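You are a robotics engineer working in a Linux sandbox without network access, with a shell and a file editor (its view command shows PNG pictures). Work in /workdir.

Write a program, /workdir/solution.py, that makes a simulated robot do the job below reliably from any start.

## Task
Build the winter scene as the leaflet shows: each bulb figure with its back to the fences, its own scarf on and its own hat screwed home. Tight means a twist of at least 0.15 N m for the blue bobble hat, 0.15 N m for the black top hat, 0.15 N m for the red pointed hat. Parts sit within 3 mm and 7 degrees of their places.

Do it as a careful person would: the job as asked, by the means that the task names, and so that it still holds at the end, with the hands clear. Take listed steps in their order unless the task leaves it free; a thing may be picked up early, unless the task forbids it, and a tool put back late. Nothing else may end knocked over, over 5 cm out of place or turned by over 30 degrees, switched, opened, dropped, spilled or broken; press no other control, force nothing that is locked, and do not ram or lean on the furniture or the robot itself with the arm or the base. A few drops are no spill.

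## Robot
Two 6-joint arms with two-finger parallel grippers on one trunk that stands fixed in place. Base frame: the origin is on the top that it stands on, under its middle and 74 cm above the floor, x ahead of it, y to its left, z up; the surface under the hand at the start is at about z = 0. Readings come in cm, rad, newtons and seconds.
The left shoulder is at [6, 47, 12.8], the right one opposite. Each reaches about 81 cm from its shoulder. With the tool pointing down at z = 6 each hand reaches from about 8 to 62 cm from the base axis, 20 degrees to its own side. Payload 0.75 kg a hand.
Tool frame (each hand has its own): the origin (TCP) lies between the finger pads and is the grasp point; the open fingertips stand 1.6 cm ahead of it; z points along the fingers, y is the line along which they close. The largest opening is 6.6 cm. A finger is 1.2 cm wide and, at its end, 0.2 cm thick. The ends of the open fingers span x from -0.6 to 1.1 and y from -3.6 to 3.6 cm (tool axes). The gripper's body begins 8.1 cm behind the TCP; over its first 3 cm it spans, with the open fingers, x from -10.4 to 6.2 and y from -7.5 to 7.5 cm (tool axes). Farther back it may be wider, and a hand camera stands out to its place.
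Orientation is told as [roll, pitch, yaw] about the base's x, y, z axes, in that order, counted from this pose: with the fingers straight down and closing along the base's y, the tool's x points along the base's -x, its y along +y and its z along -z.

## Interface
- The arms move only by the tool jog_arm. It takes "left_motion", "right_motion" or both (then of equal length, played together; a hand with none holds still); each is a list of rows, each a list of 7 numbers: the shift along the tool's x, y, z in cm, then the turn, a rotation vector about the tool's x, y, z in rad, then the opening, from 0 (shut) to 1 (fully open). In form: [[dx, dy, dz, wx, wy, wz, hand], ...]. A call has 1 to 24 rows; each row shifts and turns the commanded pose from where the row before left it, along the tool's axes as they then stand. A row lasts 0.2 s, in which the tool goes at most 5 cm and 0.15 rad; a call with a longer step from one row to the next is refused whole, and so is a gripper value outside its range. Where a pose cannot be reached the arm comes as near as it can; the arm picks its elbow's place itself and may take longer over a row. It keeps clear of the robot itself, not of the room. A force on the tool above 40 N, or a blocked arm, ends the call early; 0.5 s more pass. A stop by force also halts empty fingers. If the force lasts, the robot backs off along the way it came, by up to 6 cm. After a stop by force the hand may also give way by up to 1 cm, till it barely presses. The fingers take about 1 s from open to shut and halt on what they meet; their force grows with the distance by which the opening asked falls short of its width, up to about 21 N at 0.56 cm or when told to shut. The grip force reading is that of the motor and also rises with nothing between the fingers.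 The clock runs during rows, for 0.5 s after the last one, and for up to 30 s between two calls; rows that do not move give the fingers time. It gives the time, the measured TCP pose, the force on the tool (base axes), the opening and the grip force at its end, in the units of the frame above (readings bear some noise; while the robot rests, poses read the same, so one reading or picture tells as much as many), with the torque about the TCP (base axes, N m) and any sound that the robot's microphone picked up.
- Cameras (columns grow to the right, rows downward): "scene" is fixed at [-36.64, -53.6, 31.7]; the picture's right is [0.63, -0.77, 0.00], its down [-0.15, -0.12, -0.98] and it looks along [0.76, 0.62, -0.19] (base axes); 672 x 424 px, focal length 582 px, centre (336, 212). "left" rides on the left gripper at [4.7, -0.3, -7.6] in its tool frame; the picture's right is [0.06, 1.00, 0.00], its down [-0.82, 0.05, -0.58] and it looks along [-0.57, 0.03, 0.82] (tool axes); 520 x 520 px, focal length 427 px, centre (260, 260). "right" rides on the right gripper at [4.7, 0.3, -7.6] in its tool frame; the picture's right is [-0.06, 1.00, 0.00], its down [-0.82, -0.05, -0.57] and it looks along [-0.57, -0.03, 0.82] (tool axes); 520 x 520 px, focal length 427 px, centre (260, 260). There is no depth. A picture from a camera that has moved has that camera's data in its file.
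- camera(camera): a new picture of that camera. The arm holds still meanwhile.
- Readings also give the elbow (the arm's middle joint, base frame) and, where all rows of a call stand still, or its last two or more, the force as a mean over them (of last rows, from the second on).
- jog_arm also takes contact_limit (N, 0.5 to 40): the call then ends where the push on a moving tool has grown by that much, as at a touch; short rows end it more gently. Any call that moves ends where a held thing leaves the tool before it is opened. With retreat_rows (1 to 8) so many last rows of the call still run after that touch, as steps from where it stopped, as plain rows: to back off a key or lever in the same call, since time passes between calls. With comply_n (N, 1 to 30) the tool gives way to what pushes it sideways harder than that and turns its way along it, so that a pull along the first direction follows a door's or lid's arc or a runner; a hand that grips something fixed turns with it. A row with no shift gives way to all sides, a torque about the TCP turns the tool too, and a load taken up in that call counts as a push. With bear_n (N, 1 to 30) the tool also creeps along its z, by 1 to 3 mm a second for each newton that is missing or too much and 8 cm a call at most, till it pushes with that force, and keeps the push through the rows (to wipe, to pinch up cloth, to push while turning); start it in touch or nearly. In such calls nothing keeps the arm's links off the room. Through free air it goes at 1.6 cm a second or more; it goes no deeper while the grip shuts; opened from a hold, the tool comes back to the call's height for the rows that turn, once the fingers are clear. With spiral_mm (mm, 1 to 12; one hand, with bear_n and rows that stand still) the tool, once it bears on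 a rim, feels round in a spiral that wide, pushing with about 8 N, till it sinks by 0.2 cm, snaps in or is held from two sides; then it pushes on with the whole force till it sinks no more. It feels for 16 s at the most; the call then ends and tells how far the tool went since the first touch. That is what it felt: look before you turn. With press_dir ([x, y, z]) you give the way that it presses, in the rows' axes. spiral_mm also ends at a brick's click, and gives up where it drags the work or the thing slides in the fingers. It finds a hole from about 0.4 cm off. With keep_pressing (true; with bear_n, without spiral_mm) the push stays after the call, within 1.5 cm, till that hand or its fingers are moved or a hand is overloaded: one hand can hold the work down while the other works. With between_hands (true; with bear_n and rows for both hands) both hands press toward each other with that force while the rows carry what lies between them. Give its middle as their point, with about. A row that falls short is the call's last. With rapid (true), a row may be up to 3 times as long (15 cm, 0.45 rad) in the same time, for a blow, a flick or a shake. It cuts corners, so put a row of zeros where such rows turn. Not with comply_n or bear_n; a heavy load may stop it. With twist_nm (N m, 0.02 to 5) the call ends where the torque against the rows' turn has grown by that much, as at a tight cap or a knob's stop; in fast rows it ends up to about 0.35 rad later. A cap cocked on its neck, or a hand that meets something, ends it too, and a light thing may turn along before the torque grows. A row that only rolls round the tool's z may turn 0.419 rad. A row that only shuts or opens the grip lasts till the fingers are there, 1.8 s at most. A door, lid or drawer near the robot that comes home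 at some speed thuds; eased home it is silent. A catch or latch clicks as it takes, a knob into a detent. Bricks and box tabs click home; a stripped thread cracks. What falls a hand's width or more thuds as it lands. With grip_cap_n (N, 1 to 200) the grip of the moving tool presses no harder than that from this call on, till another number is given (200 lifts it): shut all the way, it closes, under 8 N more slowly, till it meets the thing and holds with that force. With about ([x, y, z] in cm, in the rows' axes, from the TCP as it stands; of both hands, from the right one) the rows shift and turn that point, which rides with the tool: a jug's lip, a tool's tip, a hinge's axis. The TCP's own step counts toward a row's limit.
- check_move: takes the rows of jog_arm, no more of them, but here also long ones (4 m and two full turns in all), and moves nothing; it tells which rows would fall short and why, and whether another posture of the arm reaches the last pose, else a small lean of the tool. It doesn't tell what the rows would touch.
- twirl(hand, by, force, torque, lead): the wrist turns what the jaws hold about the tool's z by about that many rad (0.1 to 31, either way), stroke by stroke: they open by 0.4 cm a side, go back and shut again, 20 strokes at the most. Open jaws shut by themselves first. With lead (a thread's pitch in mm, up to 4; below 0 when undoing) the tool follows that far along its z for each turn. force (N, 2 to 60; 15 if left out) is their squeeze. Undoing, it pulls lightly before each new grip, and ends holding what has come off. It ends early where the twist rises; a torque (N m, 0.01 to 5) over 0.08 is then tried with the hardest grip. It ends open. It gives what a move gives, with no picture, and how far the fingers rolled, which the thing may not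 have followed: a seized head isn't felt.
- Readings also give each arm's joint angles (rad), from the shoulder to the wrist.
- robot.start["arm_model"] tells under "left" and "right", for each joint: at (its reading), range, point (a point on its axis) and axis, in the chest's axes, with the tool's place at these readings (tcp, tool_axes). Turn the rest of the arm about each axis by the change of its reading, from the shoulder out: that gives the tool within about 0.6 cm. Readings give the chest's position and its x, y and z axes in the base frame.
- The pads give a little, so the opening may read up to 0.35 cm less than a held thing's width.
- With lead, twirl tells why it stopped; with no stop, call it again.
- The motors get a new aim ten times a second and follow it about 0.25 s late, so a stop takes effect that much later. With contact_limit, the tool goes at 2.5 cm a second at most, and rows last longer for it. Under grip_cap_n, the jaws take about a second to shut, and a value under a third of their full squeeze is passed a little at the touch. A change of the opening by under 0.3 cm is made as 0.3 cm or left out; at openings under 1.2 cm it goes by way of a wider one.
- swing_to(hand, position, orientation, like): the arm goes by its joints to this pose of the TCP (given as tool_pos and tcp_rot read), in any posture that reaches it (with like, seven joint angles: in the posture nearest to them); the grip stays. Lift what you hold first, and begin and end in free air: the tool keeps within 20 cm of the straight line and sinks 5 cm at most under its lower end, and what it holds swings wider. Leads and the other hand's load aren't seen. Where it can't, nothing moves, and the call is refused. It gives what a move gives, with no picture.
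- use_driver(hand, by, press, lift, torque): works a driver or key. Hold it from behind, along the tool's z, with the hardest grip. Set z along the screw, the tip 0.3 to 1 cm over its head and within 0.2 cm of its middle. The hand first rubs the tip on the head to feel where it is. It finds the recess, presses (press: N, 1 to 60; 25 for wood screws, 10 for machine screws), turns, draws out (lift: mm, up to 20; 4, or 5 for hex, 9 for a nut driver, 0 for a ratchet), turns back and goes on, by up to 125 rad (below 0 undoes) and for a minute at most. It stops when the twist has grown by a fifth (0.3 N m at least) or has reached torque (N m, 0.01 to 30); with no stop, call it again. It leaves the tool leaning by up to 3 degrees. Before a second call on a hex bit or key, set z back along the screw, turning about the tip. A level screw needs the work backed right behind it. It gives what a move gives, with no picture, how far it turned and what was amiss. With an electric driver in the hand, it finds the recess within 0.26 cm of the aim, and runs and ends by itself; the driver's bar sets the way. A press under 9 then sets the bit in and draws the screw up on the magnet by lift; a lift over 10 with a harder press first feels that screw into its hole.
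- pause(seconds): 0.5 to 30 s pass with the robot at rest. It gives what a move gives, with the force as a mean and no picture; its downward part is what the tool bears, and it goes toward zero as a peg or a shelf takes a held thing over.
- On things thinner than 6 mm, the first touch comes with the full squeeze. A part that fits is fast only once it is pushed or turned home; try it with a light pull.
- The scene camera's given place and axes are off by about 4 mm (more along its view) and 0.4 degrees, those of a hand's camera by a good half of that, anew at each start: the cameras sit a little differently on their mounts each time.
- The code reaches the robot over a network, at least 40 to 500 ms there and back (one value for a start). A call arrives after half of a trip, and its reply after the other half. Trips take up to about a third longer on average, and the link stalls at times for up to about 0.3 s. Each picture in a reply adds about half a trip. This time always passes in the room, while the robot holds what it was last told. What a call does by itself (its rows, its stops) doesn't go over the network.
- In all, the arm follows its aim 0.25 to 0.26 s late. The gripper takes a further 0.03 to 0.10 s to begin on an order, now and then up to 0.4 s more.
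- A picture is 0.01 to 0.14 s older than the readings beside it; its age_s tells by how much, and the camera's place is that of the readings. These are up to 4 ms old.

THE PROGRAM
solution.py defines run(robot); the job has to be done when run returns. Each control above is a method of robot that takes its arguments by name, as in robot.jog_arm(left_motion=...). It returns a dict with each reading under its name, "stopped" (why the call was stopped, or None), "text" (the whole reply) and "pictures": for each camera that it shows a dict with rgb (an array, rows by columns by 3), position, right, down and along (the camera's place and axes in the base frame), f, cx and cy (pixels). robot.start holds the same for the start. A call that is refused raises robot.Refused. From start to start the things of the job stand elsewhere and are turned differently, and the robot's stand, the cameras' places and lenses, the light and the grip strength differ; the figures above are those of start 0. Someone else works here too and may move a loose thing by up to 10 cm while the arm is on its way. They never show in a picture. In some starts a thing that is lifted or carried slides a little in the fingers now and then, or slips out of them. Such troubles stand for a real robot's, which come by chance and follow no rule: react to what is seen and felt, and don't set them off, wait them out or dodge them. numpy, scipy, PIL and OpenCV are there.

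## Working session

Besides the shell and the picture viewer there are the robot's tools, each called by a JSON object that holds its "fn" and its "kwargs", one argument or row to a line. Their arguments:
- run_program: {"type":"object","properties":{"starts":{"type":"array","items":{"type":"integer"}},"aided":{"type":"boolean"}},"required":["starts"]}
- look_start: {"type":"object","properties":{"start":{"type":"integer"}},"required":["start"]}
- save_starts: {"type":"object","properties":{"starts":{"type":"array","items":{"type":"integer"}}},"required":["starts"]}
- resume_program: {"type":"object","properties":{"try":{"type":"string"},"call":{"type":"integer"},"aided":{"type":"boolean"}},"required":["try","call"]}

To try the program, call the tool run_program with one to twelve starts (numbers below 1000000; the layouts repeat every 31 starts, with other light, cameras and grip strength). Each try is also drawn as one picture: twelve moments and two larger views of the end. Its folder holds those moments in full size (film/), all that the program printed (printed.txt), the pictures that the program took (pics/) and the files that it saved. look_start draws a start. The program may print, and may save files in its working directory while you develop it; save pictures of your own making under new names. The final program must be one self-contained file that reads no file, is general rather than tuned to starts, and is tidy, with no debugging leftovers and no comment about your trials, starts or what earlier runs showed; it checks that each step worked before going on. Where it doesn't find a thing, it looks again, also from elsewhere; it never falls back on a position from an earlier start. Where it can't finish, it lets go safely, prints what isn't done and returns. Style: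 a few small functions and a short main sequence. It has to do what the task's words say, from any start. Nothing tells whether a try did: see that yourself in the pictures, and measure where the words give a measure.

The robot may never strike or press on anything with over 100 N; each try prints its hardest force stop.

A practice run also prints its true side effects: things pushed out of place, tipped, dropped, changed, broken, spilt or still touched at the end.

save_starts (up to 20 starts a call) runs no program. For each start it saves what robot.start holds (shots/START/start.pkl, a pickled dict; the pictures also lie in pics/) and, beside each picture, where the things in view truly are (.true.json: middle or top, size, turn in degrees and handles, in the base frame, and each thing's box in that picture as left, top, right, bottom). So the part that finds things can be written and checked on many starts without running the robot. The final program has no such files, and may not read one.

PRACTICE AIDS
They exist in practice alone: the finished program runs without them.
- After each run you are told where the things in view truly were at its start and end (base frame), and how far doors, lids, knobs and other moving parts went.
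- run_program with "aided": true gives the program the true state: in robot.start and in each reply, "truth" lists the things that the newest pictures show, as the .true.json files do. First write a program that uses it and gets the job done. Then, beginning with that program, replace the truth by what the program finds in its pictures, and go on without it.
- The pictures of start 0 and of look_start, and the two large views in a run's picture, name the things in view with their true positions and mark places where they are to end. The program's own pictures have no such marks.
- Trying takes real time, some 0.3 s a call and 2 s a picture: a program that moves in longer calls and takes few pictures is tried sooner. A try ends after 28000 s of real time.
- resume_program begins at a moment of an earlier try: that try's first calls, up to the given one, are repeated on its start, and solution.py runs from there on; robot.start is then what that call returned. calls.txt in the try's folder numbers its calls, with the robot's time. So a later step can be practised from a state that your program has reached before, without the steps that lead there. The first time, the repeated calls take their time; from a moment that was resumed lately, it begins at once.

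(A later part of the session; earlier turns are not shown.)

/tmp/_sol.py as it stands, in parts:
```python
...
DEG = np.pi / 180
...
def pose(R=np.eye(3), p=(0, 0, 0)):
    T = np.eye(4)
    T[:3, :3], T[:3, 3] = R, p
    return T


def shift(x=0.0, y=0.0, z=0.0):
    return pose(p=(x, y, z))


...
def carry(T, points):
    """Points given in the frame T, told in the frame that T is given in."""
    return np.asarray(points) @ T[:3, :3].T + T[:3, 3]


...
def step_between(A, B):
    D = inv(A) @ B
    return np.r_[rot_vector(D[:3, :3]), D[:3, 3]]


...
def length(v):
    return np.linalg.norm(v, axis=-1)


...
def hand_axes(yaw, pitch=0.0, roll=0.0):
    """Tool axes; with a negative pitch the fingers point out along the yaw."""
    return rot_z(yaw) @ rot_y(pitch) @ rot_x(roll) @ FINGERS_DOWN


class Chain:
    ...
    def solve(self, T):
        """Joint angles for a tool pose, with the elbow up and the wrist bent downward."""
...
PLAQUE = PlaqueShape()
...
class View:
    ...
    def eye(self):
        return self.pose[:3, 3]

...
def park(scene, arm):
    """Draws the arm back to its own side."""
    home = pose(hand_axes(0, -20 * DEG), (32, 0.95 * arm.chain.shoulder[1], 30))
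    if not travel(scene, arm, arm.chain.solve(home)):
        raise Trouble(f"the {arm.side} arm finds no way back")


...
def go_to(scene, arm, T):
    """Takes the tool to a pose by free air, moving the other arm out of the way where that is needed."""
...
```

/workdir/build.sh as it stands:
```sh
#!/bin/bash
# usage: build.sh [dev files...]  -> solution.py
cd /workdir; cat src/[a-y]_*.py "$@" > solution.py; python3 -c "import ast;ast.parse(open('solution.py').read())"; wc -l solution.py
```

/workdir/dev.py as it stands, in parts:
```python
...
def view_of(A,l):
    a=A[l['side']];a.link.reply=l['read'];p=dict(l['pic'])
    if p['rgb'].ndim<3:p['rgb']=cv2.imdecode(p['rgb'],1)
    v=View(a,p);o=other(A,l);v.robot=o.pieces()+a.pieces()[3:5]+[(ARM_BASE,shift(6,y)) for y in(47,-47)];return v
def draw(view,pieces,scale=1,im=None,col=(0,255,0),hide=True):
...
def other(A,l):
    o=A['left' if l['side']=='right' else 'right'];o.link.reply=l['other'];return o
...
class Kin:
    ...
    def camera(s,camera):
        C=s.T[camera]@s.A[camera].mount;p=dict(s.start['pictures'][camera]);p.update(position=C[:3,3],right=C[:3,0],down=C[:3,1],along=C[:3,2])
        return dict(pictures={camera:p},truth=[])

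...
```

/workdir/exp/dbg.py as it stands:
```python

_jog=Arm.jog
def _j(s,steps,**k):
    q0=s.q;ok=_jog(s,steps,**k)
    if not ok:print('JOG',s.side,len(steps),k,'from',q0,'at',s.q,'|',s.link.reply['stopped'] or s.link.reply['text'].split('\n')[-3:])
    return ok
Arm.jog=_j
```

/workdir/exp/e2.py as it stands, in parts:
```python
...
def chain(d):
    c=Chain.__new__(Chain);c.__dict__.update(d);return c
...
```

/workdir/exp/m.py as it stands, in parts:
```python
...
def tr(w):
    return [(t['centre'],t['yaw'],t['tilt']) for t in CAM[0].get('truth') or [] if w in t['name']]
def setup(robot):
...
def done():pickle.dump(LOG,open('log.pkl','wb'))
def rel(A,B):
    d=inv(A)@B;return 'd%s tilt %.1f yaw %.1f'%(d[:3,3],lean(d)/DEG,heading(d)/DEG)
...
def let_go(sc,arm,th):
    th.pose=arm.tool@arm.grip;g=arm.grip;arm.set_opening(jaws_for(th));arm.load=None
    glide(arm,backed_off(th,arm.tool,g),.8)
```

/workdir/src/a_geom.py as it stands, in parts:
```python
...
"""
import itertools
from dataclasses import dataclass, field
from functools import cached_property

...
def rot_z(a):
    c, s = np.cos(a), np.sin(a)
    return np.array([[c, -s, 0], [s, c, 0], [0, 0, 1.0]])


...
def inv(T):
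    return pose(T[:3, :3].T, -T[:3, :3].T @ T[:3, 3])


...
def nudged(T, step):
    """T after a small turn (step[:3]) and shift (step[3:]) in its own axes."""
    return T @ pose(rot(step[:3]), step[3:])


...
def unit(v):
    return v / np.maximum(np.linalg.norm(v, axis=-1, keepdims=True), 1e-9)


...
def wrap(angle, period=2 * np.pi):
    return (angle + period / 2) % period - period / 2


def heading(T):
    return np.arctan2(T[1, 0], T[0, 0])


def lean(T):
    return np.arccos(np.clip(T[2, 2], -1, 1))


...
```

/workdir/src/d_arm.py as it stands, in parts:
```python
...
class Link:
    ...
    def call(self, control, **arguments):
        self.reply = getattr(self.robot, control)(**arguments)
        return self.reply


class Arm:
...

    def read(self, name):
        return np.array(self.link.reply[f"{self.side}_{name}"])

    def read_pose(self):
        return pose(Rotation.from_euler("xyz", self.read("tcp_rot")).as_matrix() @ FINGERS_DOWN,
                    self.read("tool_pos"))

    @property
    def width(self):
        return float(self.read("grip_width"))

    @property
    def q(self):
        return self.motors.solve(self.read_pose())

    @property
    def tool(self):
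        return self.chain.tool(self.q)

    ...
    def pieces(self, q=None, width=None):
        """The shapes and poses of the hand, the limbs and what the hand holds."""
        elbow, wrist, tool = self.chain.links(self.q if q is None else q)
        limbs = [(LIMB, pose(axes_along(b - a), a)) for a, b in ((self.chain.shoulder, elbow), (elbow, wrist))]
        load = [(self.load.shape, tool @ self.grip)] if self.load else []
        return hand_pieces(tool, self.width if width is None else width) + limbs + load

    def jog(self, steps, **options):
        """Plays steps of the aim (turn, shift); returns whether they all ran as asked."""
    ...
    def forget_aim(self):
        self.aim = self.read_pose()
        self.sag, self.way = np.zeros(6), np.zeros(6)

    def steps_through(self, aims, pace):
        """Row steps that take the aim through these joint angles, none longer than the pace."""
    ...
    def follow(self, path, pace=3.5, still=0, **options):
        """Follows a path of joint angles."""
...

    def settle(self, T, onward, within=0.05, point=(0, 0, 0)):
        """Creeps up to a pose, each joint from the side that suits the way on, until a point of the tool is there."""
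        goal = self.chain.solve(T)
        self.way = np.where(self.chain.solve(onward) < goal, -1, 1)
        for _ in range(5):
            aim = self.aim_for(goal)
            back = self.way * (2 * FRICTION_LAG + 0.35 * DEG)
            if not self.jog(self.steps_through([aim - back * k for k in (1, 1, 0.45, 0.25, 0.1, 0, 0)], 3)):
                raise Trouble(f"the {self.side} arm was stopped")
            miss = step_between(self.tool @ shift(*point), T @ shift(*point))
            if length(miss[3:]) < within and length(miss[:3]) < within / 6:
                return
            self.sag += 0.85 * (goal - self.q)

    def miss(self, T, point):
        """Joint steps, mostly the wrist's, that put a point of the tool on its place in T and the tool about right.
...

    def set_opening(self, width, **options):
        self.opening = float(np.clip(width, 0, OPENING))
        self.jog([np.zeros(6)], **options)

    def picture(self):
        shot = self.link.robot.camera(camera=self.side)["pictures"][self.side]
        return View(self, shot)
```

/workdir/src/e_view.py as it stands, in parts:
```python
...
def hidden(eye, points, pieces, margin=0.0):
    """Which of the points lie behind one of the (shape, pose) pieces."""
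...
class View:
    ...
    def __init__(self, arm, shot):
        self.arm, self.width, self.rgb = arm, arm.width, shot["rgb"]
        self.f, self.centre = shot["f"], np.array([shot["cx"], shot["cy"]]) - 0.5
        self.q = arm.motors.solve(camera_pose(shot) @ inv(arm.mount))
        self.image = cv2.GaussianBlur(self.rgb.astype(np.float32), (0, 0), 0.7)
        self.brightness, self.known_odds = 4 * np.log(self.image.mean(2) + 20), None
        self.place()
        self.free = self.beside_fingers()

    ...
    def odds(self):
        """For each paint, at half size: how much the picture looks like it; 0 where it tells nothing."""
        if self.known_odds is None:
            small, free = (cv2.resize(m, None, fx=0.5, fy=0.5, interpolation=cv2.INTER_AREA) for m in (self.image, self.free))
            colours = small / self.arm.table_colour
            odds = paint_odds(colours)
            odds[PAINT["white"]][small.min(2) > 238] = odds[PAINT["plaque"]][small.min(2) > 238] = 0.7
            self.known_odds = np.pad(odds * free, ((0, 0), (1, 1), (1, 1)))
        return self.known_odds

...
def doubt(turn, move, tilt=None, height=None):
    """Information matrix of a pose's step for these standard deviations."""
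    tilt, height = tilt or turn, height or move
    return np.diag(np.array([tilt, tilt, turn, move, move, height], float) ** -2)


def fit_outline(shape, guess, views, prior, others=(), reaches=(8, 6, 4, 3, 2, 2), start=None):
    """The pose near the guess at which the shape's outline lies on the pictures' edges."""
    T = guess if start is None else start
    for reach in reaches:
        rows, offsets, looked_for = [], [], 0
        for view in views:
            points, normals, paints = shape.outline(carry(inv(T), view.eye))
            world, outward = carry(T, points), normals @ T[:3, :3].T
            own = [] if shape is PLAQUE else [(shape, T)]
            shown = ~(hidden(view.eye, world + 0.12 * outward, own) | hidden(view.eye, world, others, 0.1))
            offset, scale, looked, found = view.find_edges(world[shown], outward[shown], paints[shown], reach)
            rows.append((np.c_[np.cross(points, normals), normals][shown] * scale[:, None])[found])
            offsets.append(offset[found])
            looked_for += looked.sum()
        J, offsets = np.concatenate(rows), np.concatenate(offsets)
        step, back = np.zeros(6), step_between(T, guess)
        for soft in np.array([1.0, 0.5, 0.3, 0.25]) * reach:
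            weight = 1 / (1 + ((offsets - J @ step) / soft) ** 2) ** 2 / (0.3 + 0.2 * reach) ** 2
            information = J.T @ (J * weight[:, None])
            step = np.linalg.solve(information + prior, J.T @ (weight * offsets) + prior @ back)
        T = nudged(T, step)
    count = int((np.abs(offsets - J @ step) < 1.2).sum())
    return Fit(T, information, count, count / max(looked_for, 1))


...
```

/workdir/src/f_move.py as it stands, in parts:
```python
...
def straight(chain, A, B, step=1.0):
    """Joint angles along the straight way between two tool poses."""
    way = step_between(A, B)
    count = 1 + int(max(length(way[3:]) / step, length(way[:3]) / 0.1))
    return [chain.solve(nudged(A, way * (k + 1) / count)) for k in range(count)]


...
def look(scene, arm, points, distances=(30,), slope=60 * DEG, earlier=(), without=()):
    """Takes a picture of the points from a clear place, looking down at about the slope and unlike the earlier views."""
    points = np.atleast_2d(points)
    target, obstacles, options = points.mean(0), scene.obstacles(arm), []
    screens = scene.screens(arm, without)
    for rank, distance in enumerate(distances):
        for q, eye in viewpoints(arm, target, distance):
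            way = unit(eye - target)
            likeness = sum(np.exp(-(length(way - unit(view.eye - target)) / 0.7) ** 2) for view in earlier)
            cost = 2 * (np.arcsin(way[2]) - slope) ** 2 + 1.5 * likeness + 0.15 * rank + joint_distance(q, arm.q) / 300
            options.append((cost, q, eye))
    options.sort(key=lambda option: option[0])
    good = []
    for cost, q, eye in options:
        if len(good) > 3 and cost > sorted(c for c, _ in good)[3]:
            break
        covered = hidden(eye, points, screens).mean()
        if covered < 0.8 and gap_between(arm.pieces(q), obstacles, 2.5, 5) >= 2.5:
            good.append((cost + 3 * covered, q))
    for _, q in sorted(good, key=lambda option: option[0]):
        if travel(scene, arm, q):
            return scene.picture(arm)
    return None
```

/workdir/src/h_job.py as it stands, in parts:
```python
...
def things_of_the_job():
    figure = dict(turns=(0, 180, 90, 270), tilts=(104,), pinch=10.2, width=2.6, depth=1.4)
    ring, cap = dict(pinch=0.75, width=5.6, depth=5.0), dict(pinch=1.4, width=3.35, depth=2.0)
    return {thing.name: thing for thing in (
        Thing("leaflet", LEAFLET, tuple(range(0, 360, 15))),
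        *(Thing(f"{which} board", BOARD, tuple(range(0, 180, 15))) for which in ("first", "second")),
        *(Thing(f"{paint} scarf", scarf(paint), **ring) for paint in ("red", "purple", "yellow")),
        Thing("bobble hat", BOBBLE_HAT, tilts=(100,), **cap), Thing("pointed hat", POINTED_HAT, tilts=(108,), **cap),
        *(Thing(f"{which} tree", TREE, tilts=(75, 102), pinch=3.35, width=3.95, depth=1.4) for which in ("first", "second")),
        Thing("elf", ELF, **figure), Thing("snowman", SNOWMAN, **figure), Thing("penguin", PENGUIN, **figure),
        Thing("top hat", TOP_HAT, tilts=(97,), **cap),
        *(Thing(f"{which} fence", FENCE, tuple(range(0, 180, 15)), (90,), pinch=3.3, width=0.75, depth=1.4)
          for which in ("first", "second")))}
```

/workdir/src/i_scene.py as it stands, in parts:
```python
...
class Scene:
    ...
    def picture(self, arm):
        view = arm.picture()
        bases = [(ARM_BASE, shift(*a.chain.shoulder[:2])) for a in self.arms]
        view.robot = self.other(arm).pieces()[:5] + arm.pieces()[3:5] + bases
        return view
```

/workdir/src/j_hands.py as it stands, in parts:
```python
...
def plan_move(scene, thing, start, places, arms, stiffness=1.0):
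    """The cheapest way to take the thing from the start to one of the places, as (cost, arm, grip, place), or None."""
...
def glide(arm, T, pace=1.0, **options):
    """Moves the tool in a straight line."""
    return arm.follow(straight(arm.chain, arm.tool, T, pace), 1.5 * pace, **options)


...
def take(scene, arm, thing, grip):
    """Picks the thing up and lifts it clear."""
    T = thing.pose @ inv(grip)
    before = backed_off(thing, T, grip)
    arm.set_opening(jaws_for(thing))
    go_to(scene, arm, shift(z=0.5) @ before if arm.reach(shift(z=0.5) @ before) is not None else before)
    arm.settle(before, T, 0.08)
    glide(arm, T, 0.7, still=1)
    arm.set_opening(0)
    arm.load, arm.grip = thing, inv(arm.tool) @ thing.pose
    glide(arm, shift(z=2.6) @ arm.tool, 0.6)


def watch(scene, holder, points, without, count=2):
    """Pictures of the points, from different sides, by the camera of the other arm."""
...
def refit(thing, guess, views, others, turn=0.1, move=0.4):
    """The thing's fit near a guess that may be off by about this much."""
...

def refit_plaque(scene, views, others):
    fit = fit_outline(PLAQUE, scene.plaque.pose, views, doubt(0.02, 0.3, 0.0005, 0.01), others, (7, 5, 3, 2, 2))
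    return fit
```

```bash
cd /workdir && cat runs/022*/out.txt
```

```text
G [0.21 0.25] -0.25751234937741185
start 0.0 [-0.31  0.33 10.  ] miss 0.41 [ 0.    1.16  0.    0.01 -0.08 -0.  ] [-2.1  2.5 -1.8]
align 2.2 [ 0.21 -0.13  9.9 ] miss 0.31 [ 0.    1.15  0.    0.02  0.05 -0.  ] [-1.4  1.3 -0.1]
align 4.4 [0.   0.37 7.5 ] miss 0.40 [ 0.    0.87  0.    0.05 -0.05  0.  ] [-6.8  7.7 -4.6]
align 6.7 [0.39 0.24 5.79] miss 0.49 [0.   0.67 0.   0.09 0.01 0.01] [-5.   6.  -2.7]
align 8.9 [0.34 0.11 5.71] miss 0.38 [ 0.    0.66  0.    0.06  0.02 -0.  ] [-4.9  5.5 -2.2]
align 11.2 [0.06 0.66 5.51] miss 0.70 [ 0.    0.64  0.    0.09 -0.09  0.01] [-6.5  8.2 -4.6]
align 13.4 [0.34 0.07 5.41] miss 0.40 [0.   0.63 0.   0.06 0.03 0.23] [-3.2  3.1 -0.7]
align 15.7 [ 0.93 -1.17  5.04] miss 1.50 [ 0.    0.58  0.01 -0.01  0.28  0.2 ] [ 1.4 -1.8  2.6]
down 17.1 [-0.52  0.35  3.73] miss 0.68 [ 0.    0.43 -0.   -0.03 -0.12  0.15] [-6.8  7.7 -4.5]
down 18.6 [ 0.01 -0.3   3.63] miss 0.31 [ 0.    0.42  0.   -0.03  0.04  0.2 ] [-0.5  0.   1.2]
down 20.1 [-0.4   0.01  1.72] miss 0.43 [-0.    0.2   0.   -0.06 -0.06  0.08] [-5.8  6.6 -3. ]
down 21.5 [-0.05  0.4   0.32] miss 0.43 [ 0.    0.04  0.    0.04 -0.07  0.12] [-3.9  5.8 -1.7]
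down 23.0 [-0.06  0.02 -2.68] miss 0.05 [ 0.   -0.31  0.   -0.01 -0.   -0.01] [-5.3  6.8 -3.2]
down 24.4 [ 0.5  -0.86 -2.87] miss 1.07 [-0.   -0.33  0.   -0.04  0.2  -0.04] [-2.   2.1  0.6]
down 25.9 [-0.43  0.36 -5.35] miss 0.43 [ 0.   -0.62  0.   -0.02 -0.08 -0.01] [-6.7  8.1 -3. ]
down 27.3 [ 0.39 -0.53 -5.35] miss 0.81 [ 0.   -0.62  0.   -0.02  0.15 -0.02] [-2.6  2.3 -0.8]
down 28.8 [-0.33  0.37 -8.34] miss 0.25 [ 0.   -0.97  0.   -0.01 -0.04 -0.07] [-0.6  1.1  1. ]
start 0.0 [-1.6  -0.26 10.  ] miss 1.78 [-0.01  1.97  0.   -0.25 -0.23  0.01] [ 2.  -3.1  1.3]
align 2.2 [-0.99 -1.   10.  ] miss 1.39 [-0.01  1.96  0.01 -0.26 -0.05  0.11] [ 1.2 -0.4  1.1]
align 4.7 [-0.08 -1.08  9.95] miss 0.86 [-0.    1.94  0.01 -0.14  0.08  0.11] [ 1.5 -0.9  1.3]
align 6.9 [-0.3   0.38  9.32] miss 0.82 [-0.    1.83  0.    0.01 -0.16  0.11] [-0.8  1.5  0.6]
align 9.2 [-0.3   0.28  9.22] miss 0.75 [-0.    1.81  0.01 -0.   -0.14  0.11] [-0.2  1.1  0.6]
align 11.4 [-0.3   0.28  9.02] miss 0.75 [-0.    1.77  0.   -0.   -0.14  0.11] [-0.2  1.7  0.7]
align 13.7 [-0.13  0.02  7.73] miss 0.43 [-0.    1.51  0.01 -0.01 -0.08  0.11] [-0.1  1.1 -0.9]
align 15.9 [ 0.87 -1.35  7.62] miss 1.32 [-0.    1.47  0.01 -0.03  0.23 -0.08] [ 2.4 -1.8  1.6]
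down 17.4 [ 0.36 -0.72  7.62] miss 0.54 [-0.    1.48  0.01 -0.02  0.08 -0.18] [ 1.7 -1.4  1.9]
down 18.8 [ 0.88 -0.06  7.2 ] miss 0.76 [ 0.    1.4   0.01  0.13  0.05 -0.13] [-0.1  2.  -0.3]
down 20.3 [ 0.88 -0.06  7.1 ] miss 0.76 [ 0.    1.38  0.01  0.13  0.05 -0.13] [1.5 0.3 2.1]
down 21.7 [-1.07 -0.06  5.56] miss 1.26 [-0.    1.09  0.   -0.15 -0.18 -0.16] [-0.6  2.3  0.3]
down 23.2 [-0.79 -0.56  4.87] miss 1.00 [-0.01  0.95  0.01 -0.18 -0.07  0.01] [-2.2  0.8 -0.6]
down 24.6 [0.21 0.26 3.16] miss 0.42 [-0.    0.61  0.01  0.07 -0.05 -0.02] [-1.4  2.7 -1.4]
down 26.1 [0.31 0.06 3.16] miss 0.30 [-0.    0.61  0.01  0.06 -0.01 -0.01] [-1.1  1.1  1.1]
down 27.5 [ 1.16 -0.99  2.84] miss 1.40 [-0.    0.54  0.01  0.06  0.25 -0.14] [1.4 1.1 2.2]
down 29.0 [-0.2   0.08  1.19] miss 0.30 [-0.    0.23  0.01 -0.01 -0.06 -0.12] [-1.7  2.2  0.5]
start 0.0 [ 1.34 -0.9  10.  ] miss 1.59 [ 0.01  1.57  0.    0.29 -0.05 -0.  ] [-2.4 -2.6 -0.7]
align 2.3 [ 1.8  -0.48  9.9 ] miss 1.68 [ 0.01  1.55  0.01  0.3   0.07 -0.01] [-1.4 -2.2  0.5]
align 4.5 [ 0.39 -1.15  6.8 ] miss 1.41 [ 0.01  1.07  0.    0.19 -0.19  0.  ] [-3.1 -3.8 -1.4]
align 7.0 [1.27 0.48 5.81] miss 1.10 [ 0.    0.91  0.01  0.11  0.16 -0.12] [-1.9 -3.7 -0.2]
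align 9.2 [-0.1   1.91  5.21] miss 1.74 [-0.    0.81  0.01 -0.25  0.2  -0.01] [-3.3 -3.4 -1.1]
align 11.5 [-0.86  0.28  5.26] miss 1.07 [-0.    0.82  0.   -0.16 -0.13  0.02] [-0.9 -2.5 -1.4]
align 13.7 [-1.01  0.35  4.96] miss 1.22 [-0.    0.78  0.   -0.19 -0.13  0.02] [-3.5 -4.3 -2.6]
align 16.0 [-0.91  0.44  5.06] miss 1.13 [-0.    0.79  0.   -0.19 -0.11  0.02] [-1.3 -2.6 -1. ]
down 17.4 [-0.61  0.3   4.65] miss 0.81 [-0.    0.73  0.   -0.13 -0.09  0.03] [-4.1 -4.  -1.1]
down 18.9 [-0.31  0.69  4.35] miss 0.71 [-0.    0.68  0.01 -0.13  0.01  0.02] [-2.9 -3.4 -0.4]
down 20.3 [1.06 1.13 2.72] miss 1.40 [0.   0.42 0.01 0.01 0.25 0.12] [-3.5 -3.3 -0.8]
down 21.8 [1.75 0.38 1.67] miss 1.72 [0.   0.26 0.01 0.2  0.24 0.06] [-2.6 -2.6  0. ]
down 23.2 [ 0.55 -0.19  0.59] miss 0.57 [0.   0.09 0.01 0.1  0.03 0.02] [-2.3 -2.5 -1.1]
down 24.7 [ 0.67 -0.39 -0.12] miss 0.78 [ 0.   -0.02  0.01  0.14  0.02  0.02] [-1.6 -1.2  0.9]
down 26.1 [ 0.5   0.82 -1.68] miss 1.09 [-0.   -0.27  0.01 -0.03  0.19  0.02] [-2.2 -3.3  0.3]
down 27.6 [ 0.71  1.02 -1.88] miss 1.40 [ 0.   -0.3   0.01 -0.02  0.25  0.07] [-0.3 -0.2  2.2]
down 29.0 [-0.93 -1.32 -4.26] miss 1.27 [ 0.   -0.69  0.    0.03 -0.24  0.05] [-2.6 -3.  -0.7]
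start 0.0 [-3.26 -2.37 10.  ] miss 5.02 [-0.02  1.09 -0.01 -0.33 -0.91  0.09] [-3.  -5.3 -2. ]
align 2.3 [-0.26  0.59 10.51] miss 0.70 [-0.01  1.02 -0.   -0.12 -0.08  0.17] [-3.8 -9.7 -1.8]
align 4.5 [-0.23  1.19  9.62] miss 0.87 [-0.01  0.91  0.   -0.18  0.04  0.28] [-3.3 -5.6  0. ]
align 6.8 [1.26 1.78 7.49] miss 1.77 [-0.    0.66  0.01  0.    0.33  0.31] [-1.1 -3.4  0.1]
align 9.0 [0.7  1.39 6.97] miss 1.10 [-0.    0.63  0.    0.02  0.21 -0.16] [-1.8 -2.9  0.1]
align 11.3 [0.48 1.24 6.67] miss 0.88 [-0.    0.61  0.   -0.01  0.16 -0.15] [-2.2 -3.3 -0.3]
align 13.5 [1.27 0.72 6.23] miss 1.11 [ 0.    0.57  0.    0.16  0.15 -0.1 ] [ 0.1 -0.6  1.4]
align 15.8 [-0.75  0.93  5.54] miss 1.13 [-0.01  0.53  0.   -0.23 -0.    0.17] [-0.1 -0.7  0.5]
down 17.2 [-0.3  -0.3   4.18] miss 0.86 [-0.01  0.42 -0.   -0.05 -0.16  0.21] [3.1 2.9 4. ]
down 18.6 [-1.39 -2.52  0.35] miss 3.15 [-0.01  0.12 -0.01 -0.03 -0.6   0.23] [-3.4 -5.   0.4]
down 20.1 [-0.42 -0.49 -0.86] miss 0.64 [-0.01 -0.07 -0.   -0.05 -0.11  0.22] [-1.5 -3.6 -0.7]
down 21.5 [ 0.63  1.29 -0.59] miss 1.62 [-0.   -0.1   0.01 -0.02  0.31  0.09] [-2.5 -3.8  0.5]
down 23.0 [-0.08  0.38 -1.16] miss 0.51 [-0.   -0.12  0.   -0.03  0.08 -0.06] [-0.6 -0.4  1.8]
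down 24.4 [-1.09 -0.51 -5.82] miss 0.84 [-0.01 -0.55 -0.   -0.1  -0.08 -0.16] [1.  1.9 2.9]
down 25.9 [-0.99 -0.31 -5.92] miss 0.76 [-0.01 -0.56 -0.   -0.1  -0.03 -0.16] [-0.4 -2.   1.6]
down 27.3 [-0.52 -0.94 -8.03] miss 0.26 [-0.   -0.76 -0.    0.02 -0.05 -0.1 ] [-2.9 -6.2 -0.3]
down 28.8 [ 0.3   0.28 -8.16] miss 1.36 [-0.   -0.81  0.    0.06  0.26 -0.13] [1.1 0.  2.4]
```

```bash
cd /workdir && cat > exp/m2.py <<'EOF'
def run(robot):
    sc=setup(robot);np.set_printoptions(precision=2);rg=np.random.default_rng(0);tip=np.array([0,0,10.])
    for a,p,pit in ((sc.arms[0],(38,10,22),0),(sc.arms[0],(25,25,22),-.1),(sc.arms[1],(30,-20,20),0),(sc.arms[1],(35,5,20),-.5)):
        T0=pose(hand_axes(np.arctan2(p[1]-a.chain.shoulder[1],p[0]-6),pit),p);go_to(sc,a,shift(z=.6)@T0);tip=T0[:3,:3].T@[0,0,-10.];sc.link.call('pause',seconds=12)
        T0=shift(z=-.5)@a.tool
        for rep in range(4):
            T=shift(*rg.normal(size=2)*.15,0)@T0;t0=sc.link.reply['time_s'];ms=[]
            aim=a.motors.solve(a.aim);lags=[[] for _ in range(6)]
            for k in range(10):
                s,m=a.miss(T,tip);ms.append(m*10)
                if m<.04:break
                move=np.abs(s)>np.array([9,9,9,.045,.045,.25])*DEG;q=a.q
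                for j in np.flatnonzero(move):aim[j]=q[j]+s[j]+np.mean(lags[j]) if lags[j] else aim[j]+s[j]
                back=move*.9*DEG*np.array([1,1,1,1,1,1.3])
                a.jog(a.steps_through([aim-back,aim-back,aim,aim],3))
                for j in np.flatnonzero(move):lags[j].append(aim[j]-a.q[j])
            print(np.array(ms),'h',(carry(a.tool,tip)-carry(T,tip))[2].round(2),'sd',[round(np.std(l)/DEG,2) for l in lags[3:5] if l])
            out=[];sh=aim[1]
            for k in range(12):
                rate=(.1,.25)[rep%2]
                a.jog(a.steps_through([aim+np.eye(6)[1]*.25*DEG*u for u in np.linspace(0,1,4 if rep%2==0 else 2)[1:]],3));aim[1]+=.25*DEG
                h=(carry(a.tool,tip)-carry(T,tip))[2];out.append((h*10,a.miss(T,tip)[1]*10))
                if h<-.15:break
            print('   down',' '.join('%.1f:%.1f'%o for o in out))
            aim[1]-=1.2*DEG+.6/length(np.array(p)-a.chain.shoulder);a.jog(a.steps_through([aim,aim],3))
        if p[0]!=38 and p[0]!=30:park(sc,a)
EOF
./build.sh exp/dbg.py exp/m.py exp/m2.py
```

```text
1390 solution.py
```

{"fn": "run_program", "kwargs": {
  "starts": [1],
  "aided": true
}}

```text
start 1: the program ran to its end; ended at 355 s after 243 calls; force stops 0; side effects: none; picture: runs/023_start1/film.png
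truly, at the start (base frame, cm): pale blue plaque middle [24.3, 2.2, 0.9], turned 169.0 degrees; penguin bulb middle [45.2, 33.8, 6.6], turned -91.0 degrees; yellow scarf ring middle [31.5, -35.9, 2.0], turned 90.0 degrees; snowman bulb middle [45.1, 26.3, 6.6], turned -1.0 degrees; red scarf ring middle [31.6, -20.3, 2.0], turned 90.0 degrees; elf bulb middle [50.8, 44.2, 6.6], turned 68.0 degrees; purple scarf ring middle [31.6, -28.1, 2.0], turned 90.0 degrees; wooden fir tree middle [38.2, 34.9, 5.7], turned -143.0 degrees; craft stick fence middle [29.4, 40.1, 4.0], turned -91.0 degrees; wooden fir tree middle [36.0, 26.0, 5.7], turned 89.0 degrees; craft stick fence middle [29.1, 28.1, 4.0], turned -91.0 degrees; blue bobble hat middle [45.9, -27.9, 3.1], turned 4.0 degrees; black top hat middle [46.5, -36.0, 2.5], turned 86.0 degrees; red pointed hat middle [46.5, -14.9, 1.7], turned -51.0 degrees; hat board middle [37.6, -28.1, 0.8], turned -90.0 degrees; figure board middle [38.2, 33.9, 1.2], turned -91.0 degrees
truly, at the end (base frame, cm): pale blue plaque middle [24.3, 2.2, 0.9], turned 169.0 degrees; penguin bulb middle [45.2, 33.8, 6.6], turned -91.0 degrees; yellow scarf ring middle [31.5, -35.9, 2.0], turned 90.0 degrees; snowman bulb middle [45.1, 26.3, 6.6], turned -1.0 degrees; red scarf ring middle [31.6, -20.3, 2.0], turned 90.0 degrees; elf bulb middle [50.8, 44.2, 6.6], turned 68.0 degrees; purple scarf ring middle [31.6, -28.1, 2.0], turned 90.0 degrees; wooden fir tree middle [38.2, 34.9, 5.7], turned -143.0 degrees; craft stick fence middle [29.4, 40.1, 4.0], turned -91.0 degrees; wooden fir tree middle [36.0, 26.0, 5.7], turned 89.0 degrees; craft stick fence middle [29.1, 28.1, 4.0], turned -91.0 degrees; blue bobble hat middle [45.9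, -27.9, 3.1], turned 4.0 degrees; black top hat middle [46.5, -36.0, 2.5], turned 86.0 degrees; red pointed hat middle [46.5, -14.9, 1.7], turned -51.0 degrees; yellow t-shirt middle [43.2, -51.9, 3.1], its own corners (two of the hem, then the upper outer ends) [[44.3, -55.1, 0.9], [45.0, -52.5, 0.1], [51.8, -46.1, 0.1], [33.2, -54.6, 0.2]], the middle of its top edge [41.5, -47.5, 0.2], 21% lying open; figure board middle [38.2, 33.9, 1.2], turned -91.0 degrees
```

```bash
cd /workdir && cat runs/023*/out.txt
```

```text
G [0.21 0.25] -0.25751234937741185
[0.3] h 0.5 sd []
   down 5.1:1.1 3.5:0.6 2.7:0.6 -2.0:1.8
[1.28 1.74 0.38] h 0.43 sd [np.float64(0.01)]
   down 4.7:1.0 4.2:0.9 4.2:0.2 4.4:1.4 4.4:0.6 2.2:0.9 0.2:1.0 -1.0:0.8 -2.8:0.7
[1.94 2.31 1.51 1.51 2.04 1.99 1.41 1.98 1.53 2.26] h 0.3 sd [np.float64(0.15), np.float64(0.31)]
   down 3.1:2.9 3.6:1.7 3.6:1.9 1.7:3.2 1.4:1.8 -1.7:1.6
[3.26 1.5  2.03 2.08 1.53 1.45 0.64 2.11 0.52 1.14] h 0.8 sd [np.float64(0.12), np.float64(0.27)]
   down 7.4:1.3 6.9:2.3 6.7:1.1 5.9:2.4 2.1:2.8 1.8:1.9 -1.8:2.8
[2.22 0.75 0.75 1.   2.64 1.68 0.94 1.06 0.92 0.49] h 0.44 sd [np.float64(0.11), np.float64(0.14)]
   down 4.6:1.5 4.0:0.9 4.0:0.3 2.4:1.8 1.0:1.1 -0.0:1.0 -1.2:0.9 -1.9:0.7
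[2.93 1.16 1.07 1.04 0.9  0.39] h 0.66 sd [np.float64(0.08), np.float64(0.1)]
   down 6.6:0.5 6.6:0.2 5.9:0.2 4.5:1.3 2.6:1.5 1.4:1.8 1.0:1.1 -1.8:2.0
[1.25 1.15 1.51 0.93 1.39 0.93 0.53 0.61 1.07 1.29] h 0.77 sd [np.float64(0.13), np.float64(0.13)]
   down 7.7:1.2 7.6:0.6 7.5:2.2 5.0:0.7 4.9:0.6 2.2:1.2 1.5:0.5 1.5:0.8 -0.5:2.1 -1.9:0.9
[1.67 0.68 0.36] h 0.69 sd [np.float64(0.0), np.float64(0.04)]
   down 6.8:0.5 6.7:0.6 6.6:0.5 4.2:0.7 3.9:0.6 3.5:0.6 0.6:1.0 -0.4:0.9 -2.3:0.2
[0.67 0.76 0.97 0.27] h 0.52 sd [np.float64(0.01), np.float64(0.02)]
   down 5.2:0.7 3.6:0.7 2.1:1.1 1.5:1.0 0.9:1.5 -3.2:1.4
[3.13 0.92 1.48 0.5  0.33] h 0.54 sd [np.float64(0.04), np.float64(0.09)]
   down 5.5:0.3 5.4:1.3 5.3:1.4 5.0:0.3 3.2:1.1 1.9:1.4 0.8:1.6 -1.6:1.8
[1.05 2.11 1.14 2.07 1.54 0.7  0.61 1.02 0.91 0.27] h 0.61 sd [np.float64(0.12), np.float64(0.09)]
   down 6.2:0.2 6.2:1.8 6.1:0.8 5.0:1.4 4.1:1.5 2.6:1.9 -1.2:2.7 -1.7:2.4
[1.5  1.24 1.14 1.51 1.41 1.72 0.27] h 0.63 sd [np.float64(0.1), np.float64(0.15)]
   down 6.3:0.3 6.3:1.5 6.3:1.5 5.7:0.8 4.7:1.2 1.0:2.2 0.5:2.2 0.4:1.3 -3.5:1.7
[1.54 2.77 0.86 0.49 1.37 1.09 1.07 1.26 1.71 1.17] h 0.41 sd [np.float64(0.16), np.float64(0.21)]
   down 4.0:1.7 1.2:2.2 -0.5:1.2 -3.4:1.5
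[2.15 1.83 0.23] h -0.08 sd [np.float64(0.0), np.float64(0.01)]
   down -2.0:3.0
[5.81 4.8  2.17 1.42 2.57 1.14 1.78 0.46 1.19 1.01] h 1.95 sd [np.float64(0.14), np.float64(0.26)]
   down 20.0:0.1 20.1:1.7 19.2:1.8 18.2:0.5 15.0:1.5 14.5:0.2 14.0:1.3 7.7:2.0 6.6:1.7 4.3:0.4 4.2:1.1 -3.6:1.6
[1.29 2.08 2.53 0.46 2.22 1.37 0.24] h 0.54 sd [np.float64(0.15), np.float64(0.17)]
   down 5.8:0.9 5.0:2.0 5.3:1.6 5.4:2.2 4.3:1.9 0.8:1.2 -0.6:2.0 -3.6:2.5
```

```bash
cd /workdir && cat > exp/m2.py <<'EOF'
def run(robot):
    sc=setup(robot);np.set_printoptions(precision=2);rg=np.random.default_rng(0)
    a=sc.arms[1];T=pose(hand_axes(0.8,0),(30,-20,20));go_to(sc,a,T);sc.link.call('pause',seconds=30);sc.link.call('pause',seconds=20)
    a.jog([np.zeros(6)]);P0=a.read_pose();J0=np.delete(a.read('joint angles'),2);q0=a.q
    def show(w):s=step_between(P0,a.read_pose());print('%-5s'%w,s[3:]*10,s[:3]/DEG,(a.q-q0)/DEG,(np.delete(a.read('joint angles'),2)-J0)/DEG)
    aim=a.motors.solve(a.aim)
    for k in range(8):
        aim[1]+=.04*DEG*(-1)**k;a.jog(a.steps_through([aim],3));show('wig')
    for k in range(6):a.jog([np.array([0,0,0,0,0,.03*(-1)**k])]);show('wigz')
    for k in range(6):a.jog([np.array([0,0,.001*(-1)**k,0,0,0])]);show('wigr')
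    for k in range(8):
        aim[1]+=.2*DEG;a.jog(a.steps_through([aim],3));show('sh');a.jog([np.zeros(6)]);show('zero')
EOF
./build.sh exp/dbg.py exp/m.py exp/m2.py
```

```text
1376 solution.py
```

{"fn": "run_program", "kwargs": {
  "starts": [1],
  "aided": true
}}

```text
start 1: the program ran to its end; ended at 89 s after 41 calls; force stops 0; side effects: none; picture: runs/024_start1/film.png
truly, at the start (base frame, cm): pale blue plaque middle [24.3, 2.2, 0.9], turned 169.0 degrees; penguin bulb middle [45.2, 33.8, 6.6], turned -91.0 degrees; yellow scarf ring middle [31.5, -35.9, 2.0], turned 90.0 degrees; snowman bulb middle [45.1, 26.3, 6.6], turned -1.0 degrees; red scarf ring middle [31.6, -20.3, 2.0], turned 90.0 degrees; elf bulb middle [50.8, 44.2, 6.6], turned 68.0 degrees; purple scarf ring middle [31.6, -28.1, 2.0], turned 90.0 degrees; wooden fir tree middle [38.2, 34.9, 5.7], turned -143.0 degrees; craft stick fence middle [29.4, 40.1, 4.0], turned -91.0 degrees; wooden fir tree middle [36.0, 26.0, 5.7], turned 89.0 degrees; craft stick fence middle [29.1, 28.1, 4.0], turned -91.0 degrees; blue bobble hat middle [45.9, -27.9, 3.1], turned 4.0 degrees; black top hat middle [46.5, -36.0, 2.5], turned 86.0 degrees; red pointed hat middle [46.5, -14.9, 1.7], turned -51.0 degrees; hat board middle [37.6, -28.1, 0.8], turned -90.0 degrees; figure board middle [38.2, 33.9, 1.2], turned -91.0 degrees
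truly, at the end (base frame, cm): pale blue plaque middle [24.3, 2.2, 0.9], turned 169.0 degrees; penguin bulb middle [45.2, 33.8, 6.6], turned -91.0 degrees; yellow scarf ring middle [31.5, -35.9, 2.0], turned 90.0 degrees; snowman bulb middle [45.1, 26.3, 6.6], turned -1.0 degrees; red scarf ring middle [31.6, -20.3, 2.0], turned 90.0 degrees; elf bulb middle [50.8, 44.2, 6.6], turned 68.0 degrees; purple scarf ring middle [31.6, -28.1, 2.0], turned 90.0 degrees; craft stick fence middle [29.4, 40.1, 4.0], turned -91.0 degrees; wooden fir tree middle [36.0, 26.0, 5.7], turned 89.0 degrees; craft stick fence middle [29.1, 28.1, 4.0], turned -91.0 degrees; blue bobble hat middle [45.9, -27.9, 3.1], turned 4.0 degrees; black top hat middle [46.5, -36.0, 2.5], turned 86.0 degrees; red pointed hat middle [46.5, -14.9, 1.7], turned -51.0 degrees; hat board middle [37.6, -28.1, 0.8], turned -90.0 degrees; figure board middle [38.2, 33.9, 1.2], turned -91.0 degrees; winter scene leaflet middle [63.0, 2.5, 13.3], turned -90.0 degrees
```

```bash
cd /workdir && cat runs/024*/out.txt; tail -5 runs/024*/calls.txt | cut -c1-400
```

```text
G [0.21 0.25] -0.25751234937741185
wig   [ 0.08  0.06 -0.  ] [0. 0. 0.] [ 0.01 -0.01  0.01  0.   -0.    0.01] [0.11 0.   0.   0.   0.   0.  ]
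wig   [ 0.08  0.06 -0.  ] [0. 0. 0.] [ 0.01 -0.01  0.01  0.   -0.    0.01] [0.11 0.   0.   0.   0.   0.  ]
wig   [ 0.08  0.06 -0.  ] [0. 0. 0.] [ 0.01 -0.01  0.01  0.   -0.    0.01] [0.11 0.   0.   0.   0.   0.  ]
wig   [ 0.01  0.14 -0.01] [0. 0. 0.] [ 0.02  0.   -0.    0.    0.    0.02] [0.11 0.   0.   0.   0.   0.  ]
wig   [ 0.01  0.14 -0.01] [0. 0. 0.] [ 0.02  0.   -0.    0.    0.    0.02] [0.11 0.   0.   0.   0.   0.  ]
wig   [0.01 0.15 0.09] [0. 0. 0.] [ 0.02  0.    0.01  0.   -0.02  0.02] [0.11 0.   0.   0.   0.   0.  ]
wig   [0.01 0.15 0.09] [0. 0. 0.] [ 0.02  0.    0.01  0.   -0.02  0.02] [0.11 0.   0.   0.   0.   0.  ]
wig   [0.01 0.15 0.09] [0. 0. 0.] [ 0.02  0.    0.01  0.   -0.02  0.02] [0.11 0.   0.   0.   0.   0.  ]
wigz  [0.01 0.15 0.09] [0. 0. 0.] [ 0.02  0.    0.01  0.   -0.02  0.02] [0.11 0.   0.   0.   0.   0.  ]
wigz  [-0.04  0.37  0.17] [0. 0. 0.] [ 0.05  0.02  0.01  0.   -0.03  0.06] [0.11 0.   0.   0.   0.   0.  ]
wigz  [0.03 0.44 0.27] [0. 0. 0.] [ 0.07  0.01  0.04  0.   -0.05  0.07] [ 0.11  0.    0.   -0.11  0.    0.  ]
wigz  [0.03 0.44 0.27] [0. 0. 0.] [ 0.07  0.01  0.04  0.   -0.05  0.07] [ 0.11  0.    0.   -0.11  0.    0.  ]
wigz  [0.03 0.44 0.27] [0. 0. 0.] [ 0.07  0.01  0.04  0.   -0.05  0.07] [ 0.11  0.    0.   -0.11  0.    0.  ]
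wigz  [0.03 0.44 0.27] [0. 0. 0.] [ 0.07  0.01  0.04  0.   -0.05  0.07] [ 0.11  0.    0.   -0.11  0.    0.  ]
wigr  [0.03 0.44 0.27] [0. 0. 0.] [ 0.07  0.01  0.04  0.   -0.05  0.07] [ 0.11  0.    0.   -0.11  0.    0.  ]
wigr  [-0.03  0.51  0.16] [0. 0. 0.] [ 0.08  0.03  0.01  0.   -0.03  0.08] [ 0.11  0.    0.   -0.11  0.    0.  ]
wigr  [-0.03  0.51  0.16] [0. 0. 0.] [ 0.08  0.03  0.01  0.   -0.03  0.08] [ 0.11  0.    0.   -0.11  0.    0.  ]
wigr  [-0.11  0.44  0.07] [0. 0. 0.] [ 0.06  0.04 -0.02  0.   -0.01  0.06] [ 0.11  0.    0.   -0.11  0.    0.  ]
wigr  [-0.17  0.52  0.06] [0. 0. 0.] [ 0.07  0.05 -0.04  0.   -0.    0.07] [ 0.11  0.    0.   -0.11  0.    0.  ]
wigr  [-0.17  0.52  0.06] [0. 0. 0.] [ 0.07  0.05 -0.04  0.   -0.    0.07] [ 0.11  0.    0.   -0.11  0.    0.  ]
sh    [ 0.06 -0.02  0.7 ] [ 0.17  0.23 -0.02] [ 0.06  0.17 -0.06 -0.13  0.15  0.06] [ 0.11  0.11  0.   -0.23  0.17  0.  ]
zero  [ 0.06 -0.02  0.7 ] [ 0.17  0.23 -0.02] [ 0.06  0.17 -0.06 -0.13  0.15  0.06] [ 0.11  0.23 -0.11 -0.23  0.17  0.  ]
sh    [-0.01 -0.09  0.71] [ 0.17  0.23 -0.02] [ 0.05  0.18 -0.07 -0.13  0.16  0.05] [ 0.11  0.23 -0.11 -0.23  0.17  0.  ]
zero  [-0.08 -0.01  0.7 ] [ 0.17  0.23 -0.02] [ 0.06  0.19 -0.09 -0.13  0.16  0.06] [ 0.11  0.23 -0.11 -0.23  0.17  0.  ]
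sh    [-0.27  0.43  3.48] [ 0.17  0.69 -0.05] [ 0.05  0.58 -0.03 -0.05  0.16  0.04] [ 0.11  0.63 -0.11 -0.11  0.17  0.  ]
zero  [-0.27  0.44  3.58] [ 0.17  0.8  -0.06] [ 0.03  0.66 -0.11 -0.03  0.27  0.02] [ 0.11  0.74 -0.11 -0.11  0.29  0.  ]
sh    [-0.33  0.53  3.77] [ 0.17  0.8  -0.06] [ 0.04  0.68 -0.09 -0.03  0.24  0.03] [ 0.11  0.74 -0.11 -0.11  0.29  0.  ]
zero  [-0.41  0.47  3.78] [ 0.17  0.8  -0.06] [ 0.03  0.69 -0.11 -0.03  0.24  0.02] [ 0.11  0.74 -0.11 -0.11  0.29  0.  ]
sh    [-1.29  1.04  3.83] [ 0.17  0.57 -0.1 ] [ 0.12  0.72 -0.13 -0.07  0.01  0.07] [ 0.11  0.74 -0.11 -0.11  0.06  0.  ]
zero  [-1.29  1.05  3.93] [ 0.17  0.57 -0.1 ] [ 0.12  0.72 -0.11 -0.07 -0.01  0.07] [ 0.11  0.74 -0.11 -0.11  0.06  0.  ]
sh    [-1.43  1.16  5.23] [ 0.06  0.91 -0.07] [ 0.02  0.99 -0.19  0.1   0.12  0.  ] [ 0.11  0.92 -0.11  0.    0.06  0.  ]
zero  [-1.71  1.25  6.02] [ 0.06  1.03 -0.08] [ 0.01  1.13 -0.21  0.12  0.11 -0.01] [ 0.11  1.15 -0.11  0.    0.06  0.  ]
sh    [-1.9   0.77  6.96] [ 0.29  1.09 -0.09] [ 0.03  1.23 -0.15 -0.09  0.05  0.04] [ 0.11  1.2  -0.11 -0.23  0.06  0.  ]
zero  [-1.9   0.77  7.06] [ 0.29  1.09 -0.09] [ 0.03  1.23 -0.13 -0.09  0.03  0.04] [ 0.11  1.2  -0.11 -0.23  0.06  0.  ]
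sh    [-1.8   1.23  8.53] [ 0.29  1.37 -0.11] [ 0.06  1.44 -0.1  -0.04  0.07  0.06] [ 0.11  1.55 -0.11 -0.11  0.06  0.  ]
zero  [-1.8   1.24  8.63] [ 0.29  1.37 -0.11] [ 0.06  1.44 -0.09 -0.04  0.05  0.06] [ 0.11  1.55 -0.11 -0.11  0.06  0.  ]
37 85.5 s jog_arm
38 86.3 s jog_arm
39 87.2 s jog_arm
40 88.0 s jog_arm
41 88.8 s jog_arm
```

```bash
cd /workdir && python3 - <<'EOF'
s=open('src/d_arm.py').read()
i=s.index('    def settle(');j=s.index('    def set_opening(')
s=s[:i]+'''    def learn(self, T, share=0.7):
        """Corrects the aims to come, having found that the tool should now be at this pose."""
        self.sag += share * (self.chain.solve(T) - self.q)

'''+s[j:]
open('src/d_arm.py','w').write(s)

s=open('src/e_view.py').read()
s=s.replace('''    @property
    def eye(self):''','''    def moved(self, change):
        """The same picture, as if all that it shows had been moved along with the camera."""
        view = copy(self)
        view.pose = change @ self.pose
        return view

    @property
    def eye(self):''')
s=s.replace('hidden(view.eye, world, others, 0.1))','hidden(view.eye, world, [*others, *view.robot], 0.1))')
s=s.replace('self.brightness, self.known_odds = 4 * np.log(self.image.mean(2) + 20), None','self.brightness, self.known_odds = 4 * np.log(self.image.mean(2) + 20), []')
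s=s.replace('''        if self.known_odds is None:''','''        if not self.known_odds:''').replace('self.known_odds = np.pad(odds * free, ((0, 0), (1, 1), (1, 1)))\n        return self.known_odds','self.known_odds.append(np.pad(odds * free, ((0, 0), (1, 1), (1, 1))))\n        return self.known_odds[0]')
open('src/e_view.py','w').write(s)
s=open('src/a_geom.py').read()
s=s.replace('import itertools\n','import itertools\nfrom copy import copy\n')
open('src/a_geom.py','w').write(s)
s=open('src/i_scene.py').read()
s=s.replace('''        return view''','''        view.tools = {a: a.tool for a in self.arms}
        return view''')
open('src/i_scene.py','w').write(s)
s=open('src/h_job.py').read()
s=s.replace('depth=1.4','depth=1.1').replace('pinch=3.3,','pinch=4.9,')
open('src/h_job.py','w').write(s)
s=open('src/f_move.py').read()
s=s.replace('likeness = sum(np.exp(-(length(way - unit(view.eye - target)) / 0.7) ** 2) for view in earlier)','likeness = sum(np.exp(-(length(way - unit(view.eye - target)) / 0.8) ** 2) for view in earlier)').replace('1.5 * likeness','3 * likeness')
open('src/f_move.py','w').write(s)

s=open('src/j_hands.py').read()
i=s.index('def refit_plaque')
s=s[:i]+'''def lined_up(scene, views, others):
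    """Finds where the plaque now lies, and returns the views corrected so that each has it just there."""
    plaque = scene.plaque
    plaque.pose = fit_outline(PLAQUE, plaque.pose, views, doubt(0.02, 0.3, 0.0005, 0.01), others, (9, 7, 5, 3, 3)).pose
    fits = [fit_outline(PLAQUE, plaque.pose, [view], doubt(0.25 * DEG, 0.1), others, (5, 3, 2, 2)) for view in views]
    return [view.moved(plaque.pose @ inv(fit.pose)) for view, fit in zip(views, fits)]


def sight_load(scene, arm):
    """Measures how the held thing lies in the fingers, as seen against the plaque."""
    thing, T = arm.load, arm.tool @ arm.grip
    points = np.r_[carry(T, thing.shape.points[::len(thing.shape.points) // 12]), [T[:3, 3]] * 6]
    views = watch(scene, arm, points, [thing]) + [scene.picture(arm)]
    others = scene.pieces([scene.plaque])
    views = lined_up(scene, views, others + [(thing.shape, T)])
    views = [view.moved(arm.tool @ inv(view.tools[arm])) for view in views]
    fit = refit(thing, arm.tool @ arm.grip, views, others)
    arm.grip = inv(arm.tool) @ fit.pose
    return fit, views


def come_down(arm, T, rise):
    """Moves the tool up to a height over a pose, and from there straight down to it."""
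    over = shift(z=rise) @ T
    return arm.follow([arm.chain.solve(over)] * 3 + straight(arm.chain, over, T, 0.3), 3, still=1)
'''
s=s.replace('''    arm.settle(before, T, 0.08)
    glide(arm, T, 0.7, still=1)
''','''    for k in (0.6, 0.3):
        part_way = nudged(T, k * step_between(T, before))
        glide(arm, part_way, 0.7, still=1)
        arm.learn(part_way)
    glide(arm, T, 0.7, still=1)
''')
open('src/j_hands.py','w').write(s)
EOF
cat > exp/m1.py <<'EOF'
MODE='peck'
def insert(sc,name,spots,turns):
    th=sc.things[name];t0=time.process_time();sc.tag=name
    goals=lambda:[sc.plaque.pose@pose(rot_z(a*DEG),(*s,1.8)) for s in spots for a in turns]
    plan=plan_move(sc,th,th.pose,[g@shift(z=-th.depth) for g in goals()],sc.arms)
    if plan is None:print(name,'no plan');return
    cost,arm,grip,goal=plan;print(name,arm.side,round(cost,2),'pitch',180-lean(grip)/DEG,'%.1fs'%(time.process_time()-t0));on=inv(sc.plaque.pose)@goal@shift(z=th.depth)
    take(sc,arm,th,grip);print(' grip',arm.width,rel(inv(grip),inv(arm.grip)))
    if abs(arm.width-th.width)>.5:arm.load=None;th.pose=None;arm.set_opening(6.6);print(' LOST');return
    T=lambda z:sc.plaque.pose@on@shift(z=z)@inv(arm.grip);now=lambda:inv(sc.plaque.pose@on)@arm.tool@arm.grip
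    go_to(sc,arm,T(2));come_down(arm,T(.9),1);arm.learn(T(.9));inside=False
    for rnd in range(3):
        come_down(arm,T(.6),1);arm.learn(T(.6));g0=arm.tool@arm.grip;p0=sc.plaque.pose
        f,V=sight_load(sc,arm)
        print(' views',[(v.n,(v.eye-g0[:3,3]).round(0)) for v in V],'fit',f.count,round(f.support,2),rel(g0,f.pose),'| plaque',rel(p0,sc.plaque.pose))
        try:
            tt=min(tr(name.split()[-1]),key=lambda t:length(carry(sc.G,t[0])-f.pose[:3,3]));tp=tr('plaque')[0];Pt=pose(rot_z(tp[1]*DEG),(*tp[0][:2],0))
            print('  truth err',10*(carry(inv(sc.plaque.pose)@f.pose,th.shape.middle)-carry(inv(Pt),tt[0])),'yaw %.1f'%wrap((heading(f.pose)-heading(sc.plaque.pose))/DEG-tt[1]+tp[1],180),'tilt',tt[2],round(lean(f.pose)/DEG,1))
        except Exception as e:print('  no truth')
        come_down(arm,T(.4),1);arm.learn(T(.4))
        for k in range(5):
            if MODE=='peck':come_down(arm,T(-.65),1.2)
            else:
                come_down(arm,T(0),1);print('  before',10*now()[:3,3])
                arm.jog([np.zeros(6)]*3,bear_n=6,spiral_mm=3,press_dir=list(-arm.tool[2,:3]));print('  ',sc.link.reply['text'].split('\n')[-4:],sc.link.reply['stopped']);arm.forget_aim()
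            d=now();print('  peck',10*d[:3,3],'tilt %.1f yaw %.1f'%(lean(d)/DEG,heading(d)/DEG),arm.read('force'))
            if d[2,3]<-.35:inside=True;break
            arm.learn(T(d[2,3]),.5)
        if inside:break
    glide(arm,T(-th.depth-.4),.3,still=1);print(' home',10*now()[:3,3],arm.read('force'),arm.width)
    glide(arm,T(-th.depth+.1),.3);let_go(sc,arm,th);sc.picture(sc.other(arm));th.pose=sc.plaque.pose@on@shift(z=-th.depth)
    print(' truth',tr(name.split()[-1]),tr('plaque'),'goal',carry(inv(sc.G)@th.pose,th.shape.middle),'%.1fs'%(time.process_time()-t0))
def run(robot):
    sc=setup(robot)
    try:
        for k,n in enumerate(('penguin','snowman','elf')):insert(sc,n,[PLAQUE.POCKETS[k]],(0,))
        insert(sc,'first fence',[(-4.7,5)],(0,180));insert(sc,'second fence',[(4.7,5)],(0,180))
        insert(sc,'first tree',[(-12.5,4)],range(0,360,20));insert(sc,'second tree',[(12.5,4)],range(0,360,20))
    finally:done()
EOF
sed -i 's/v.robot=o.pieces()+a.pieces()\[3:5\]/v.tools={a:a.tool,o:o.tool};v.robot=o.pieces()+a.pieces()[3:5]/' dev.py
./build.sh exp/dbg.py exp/m.py exp/m1.py
```

```text
1407 solution.py
```

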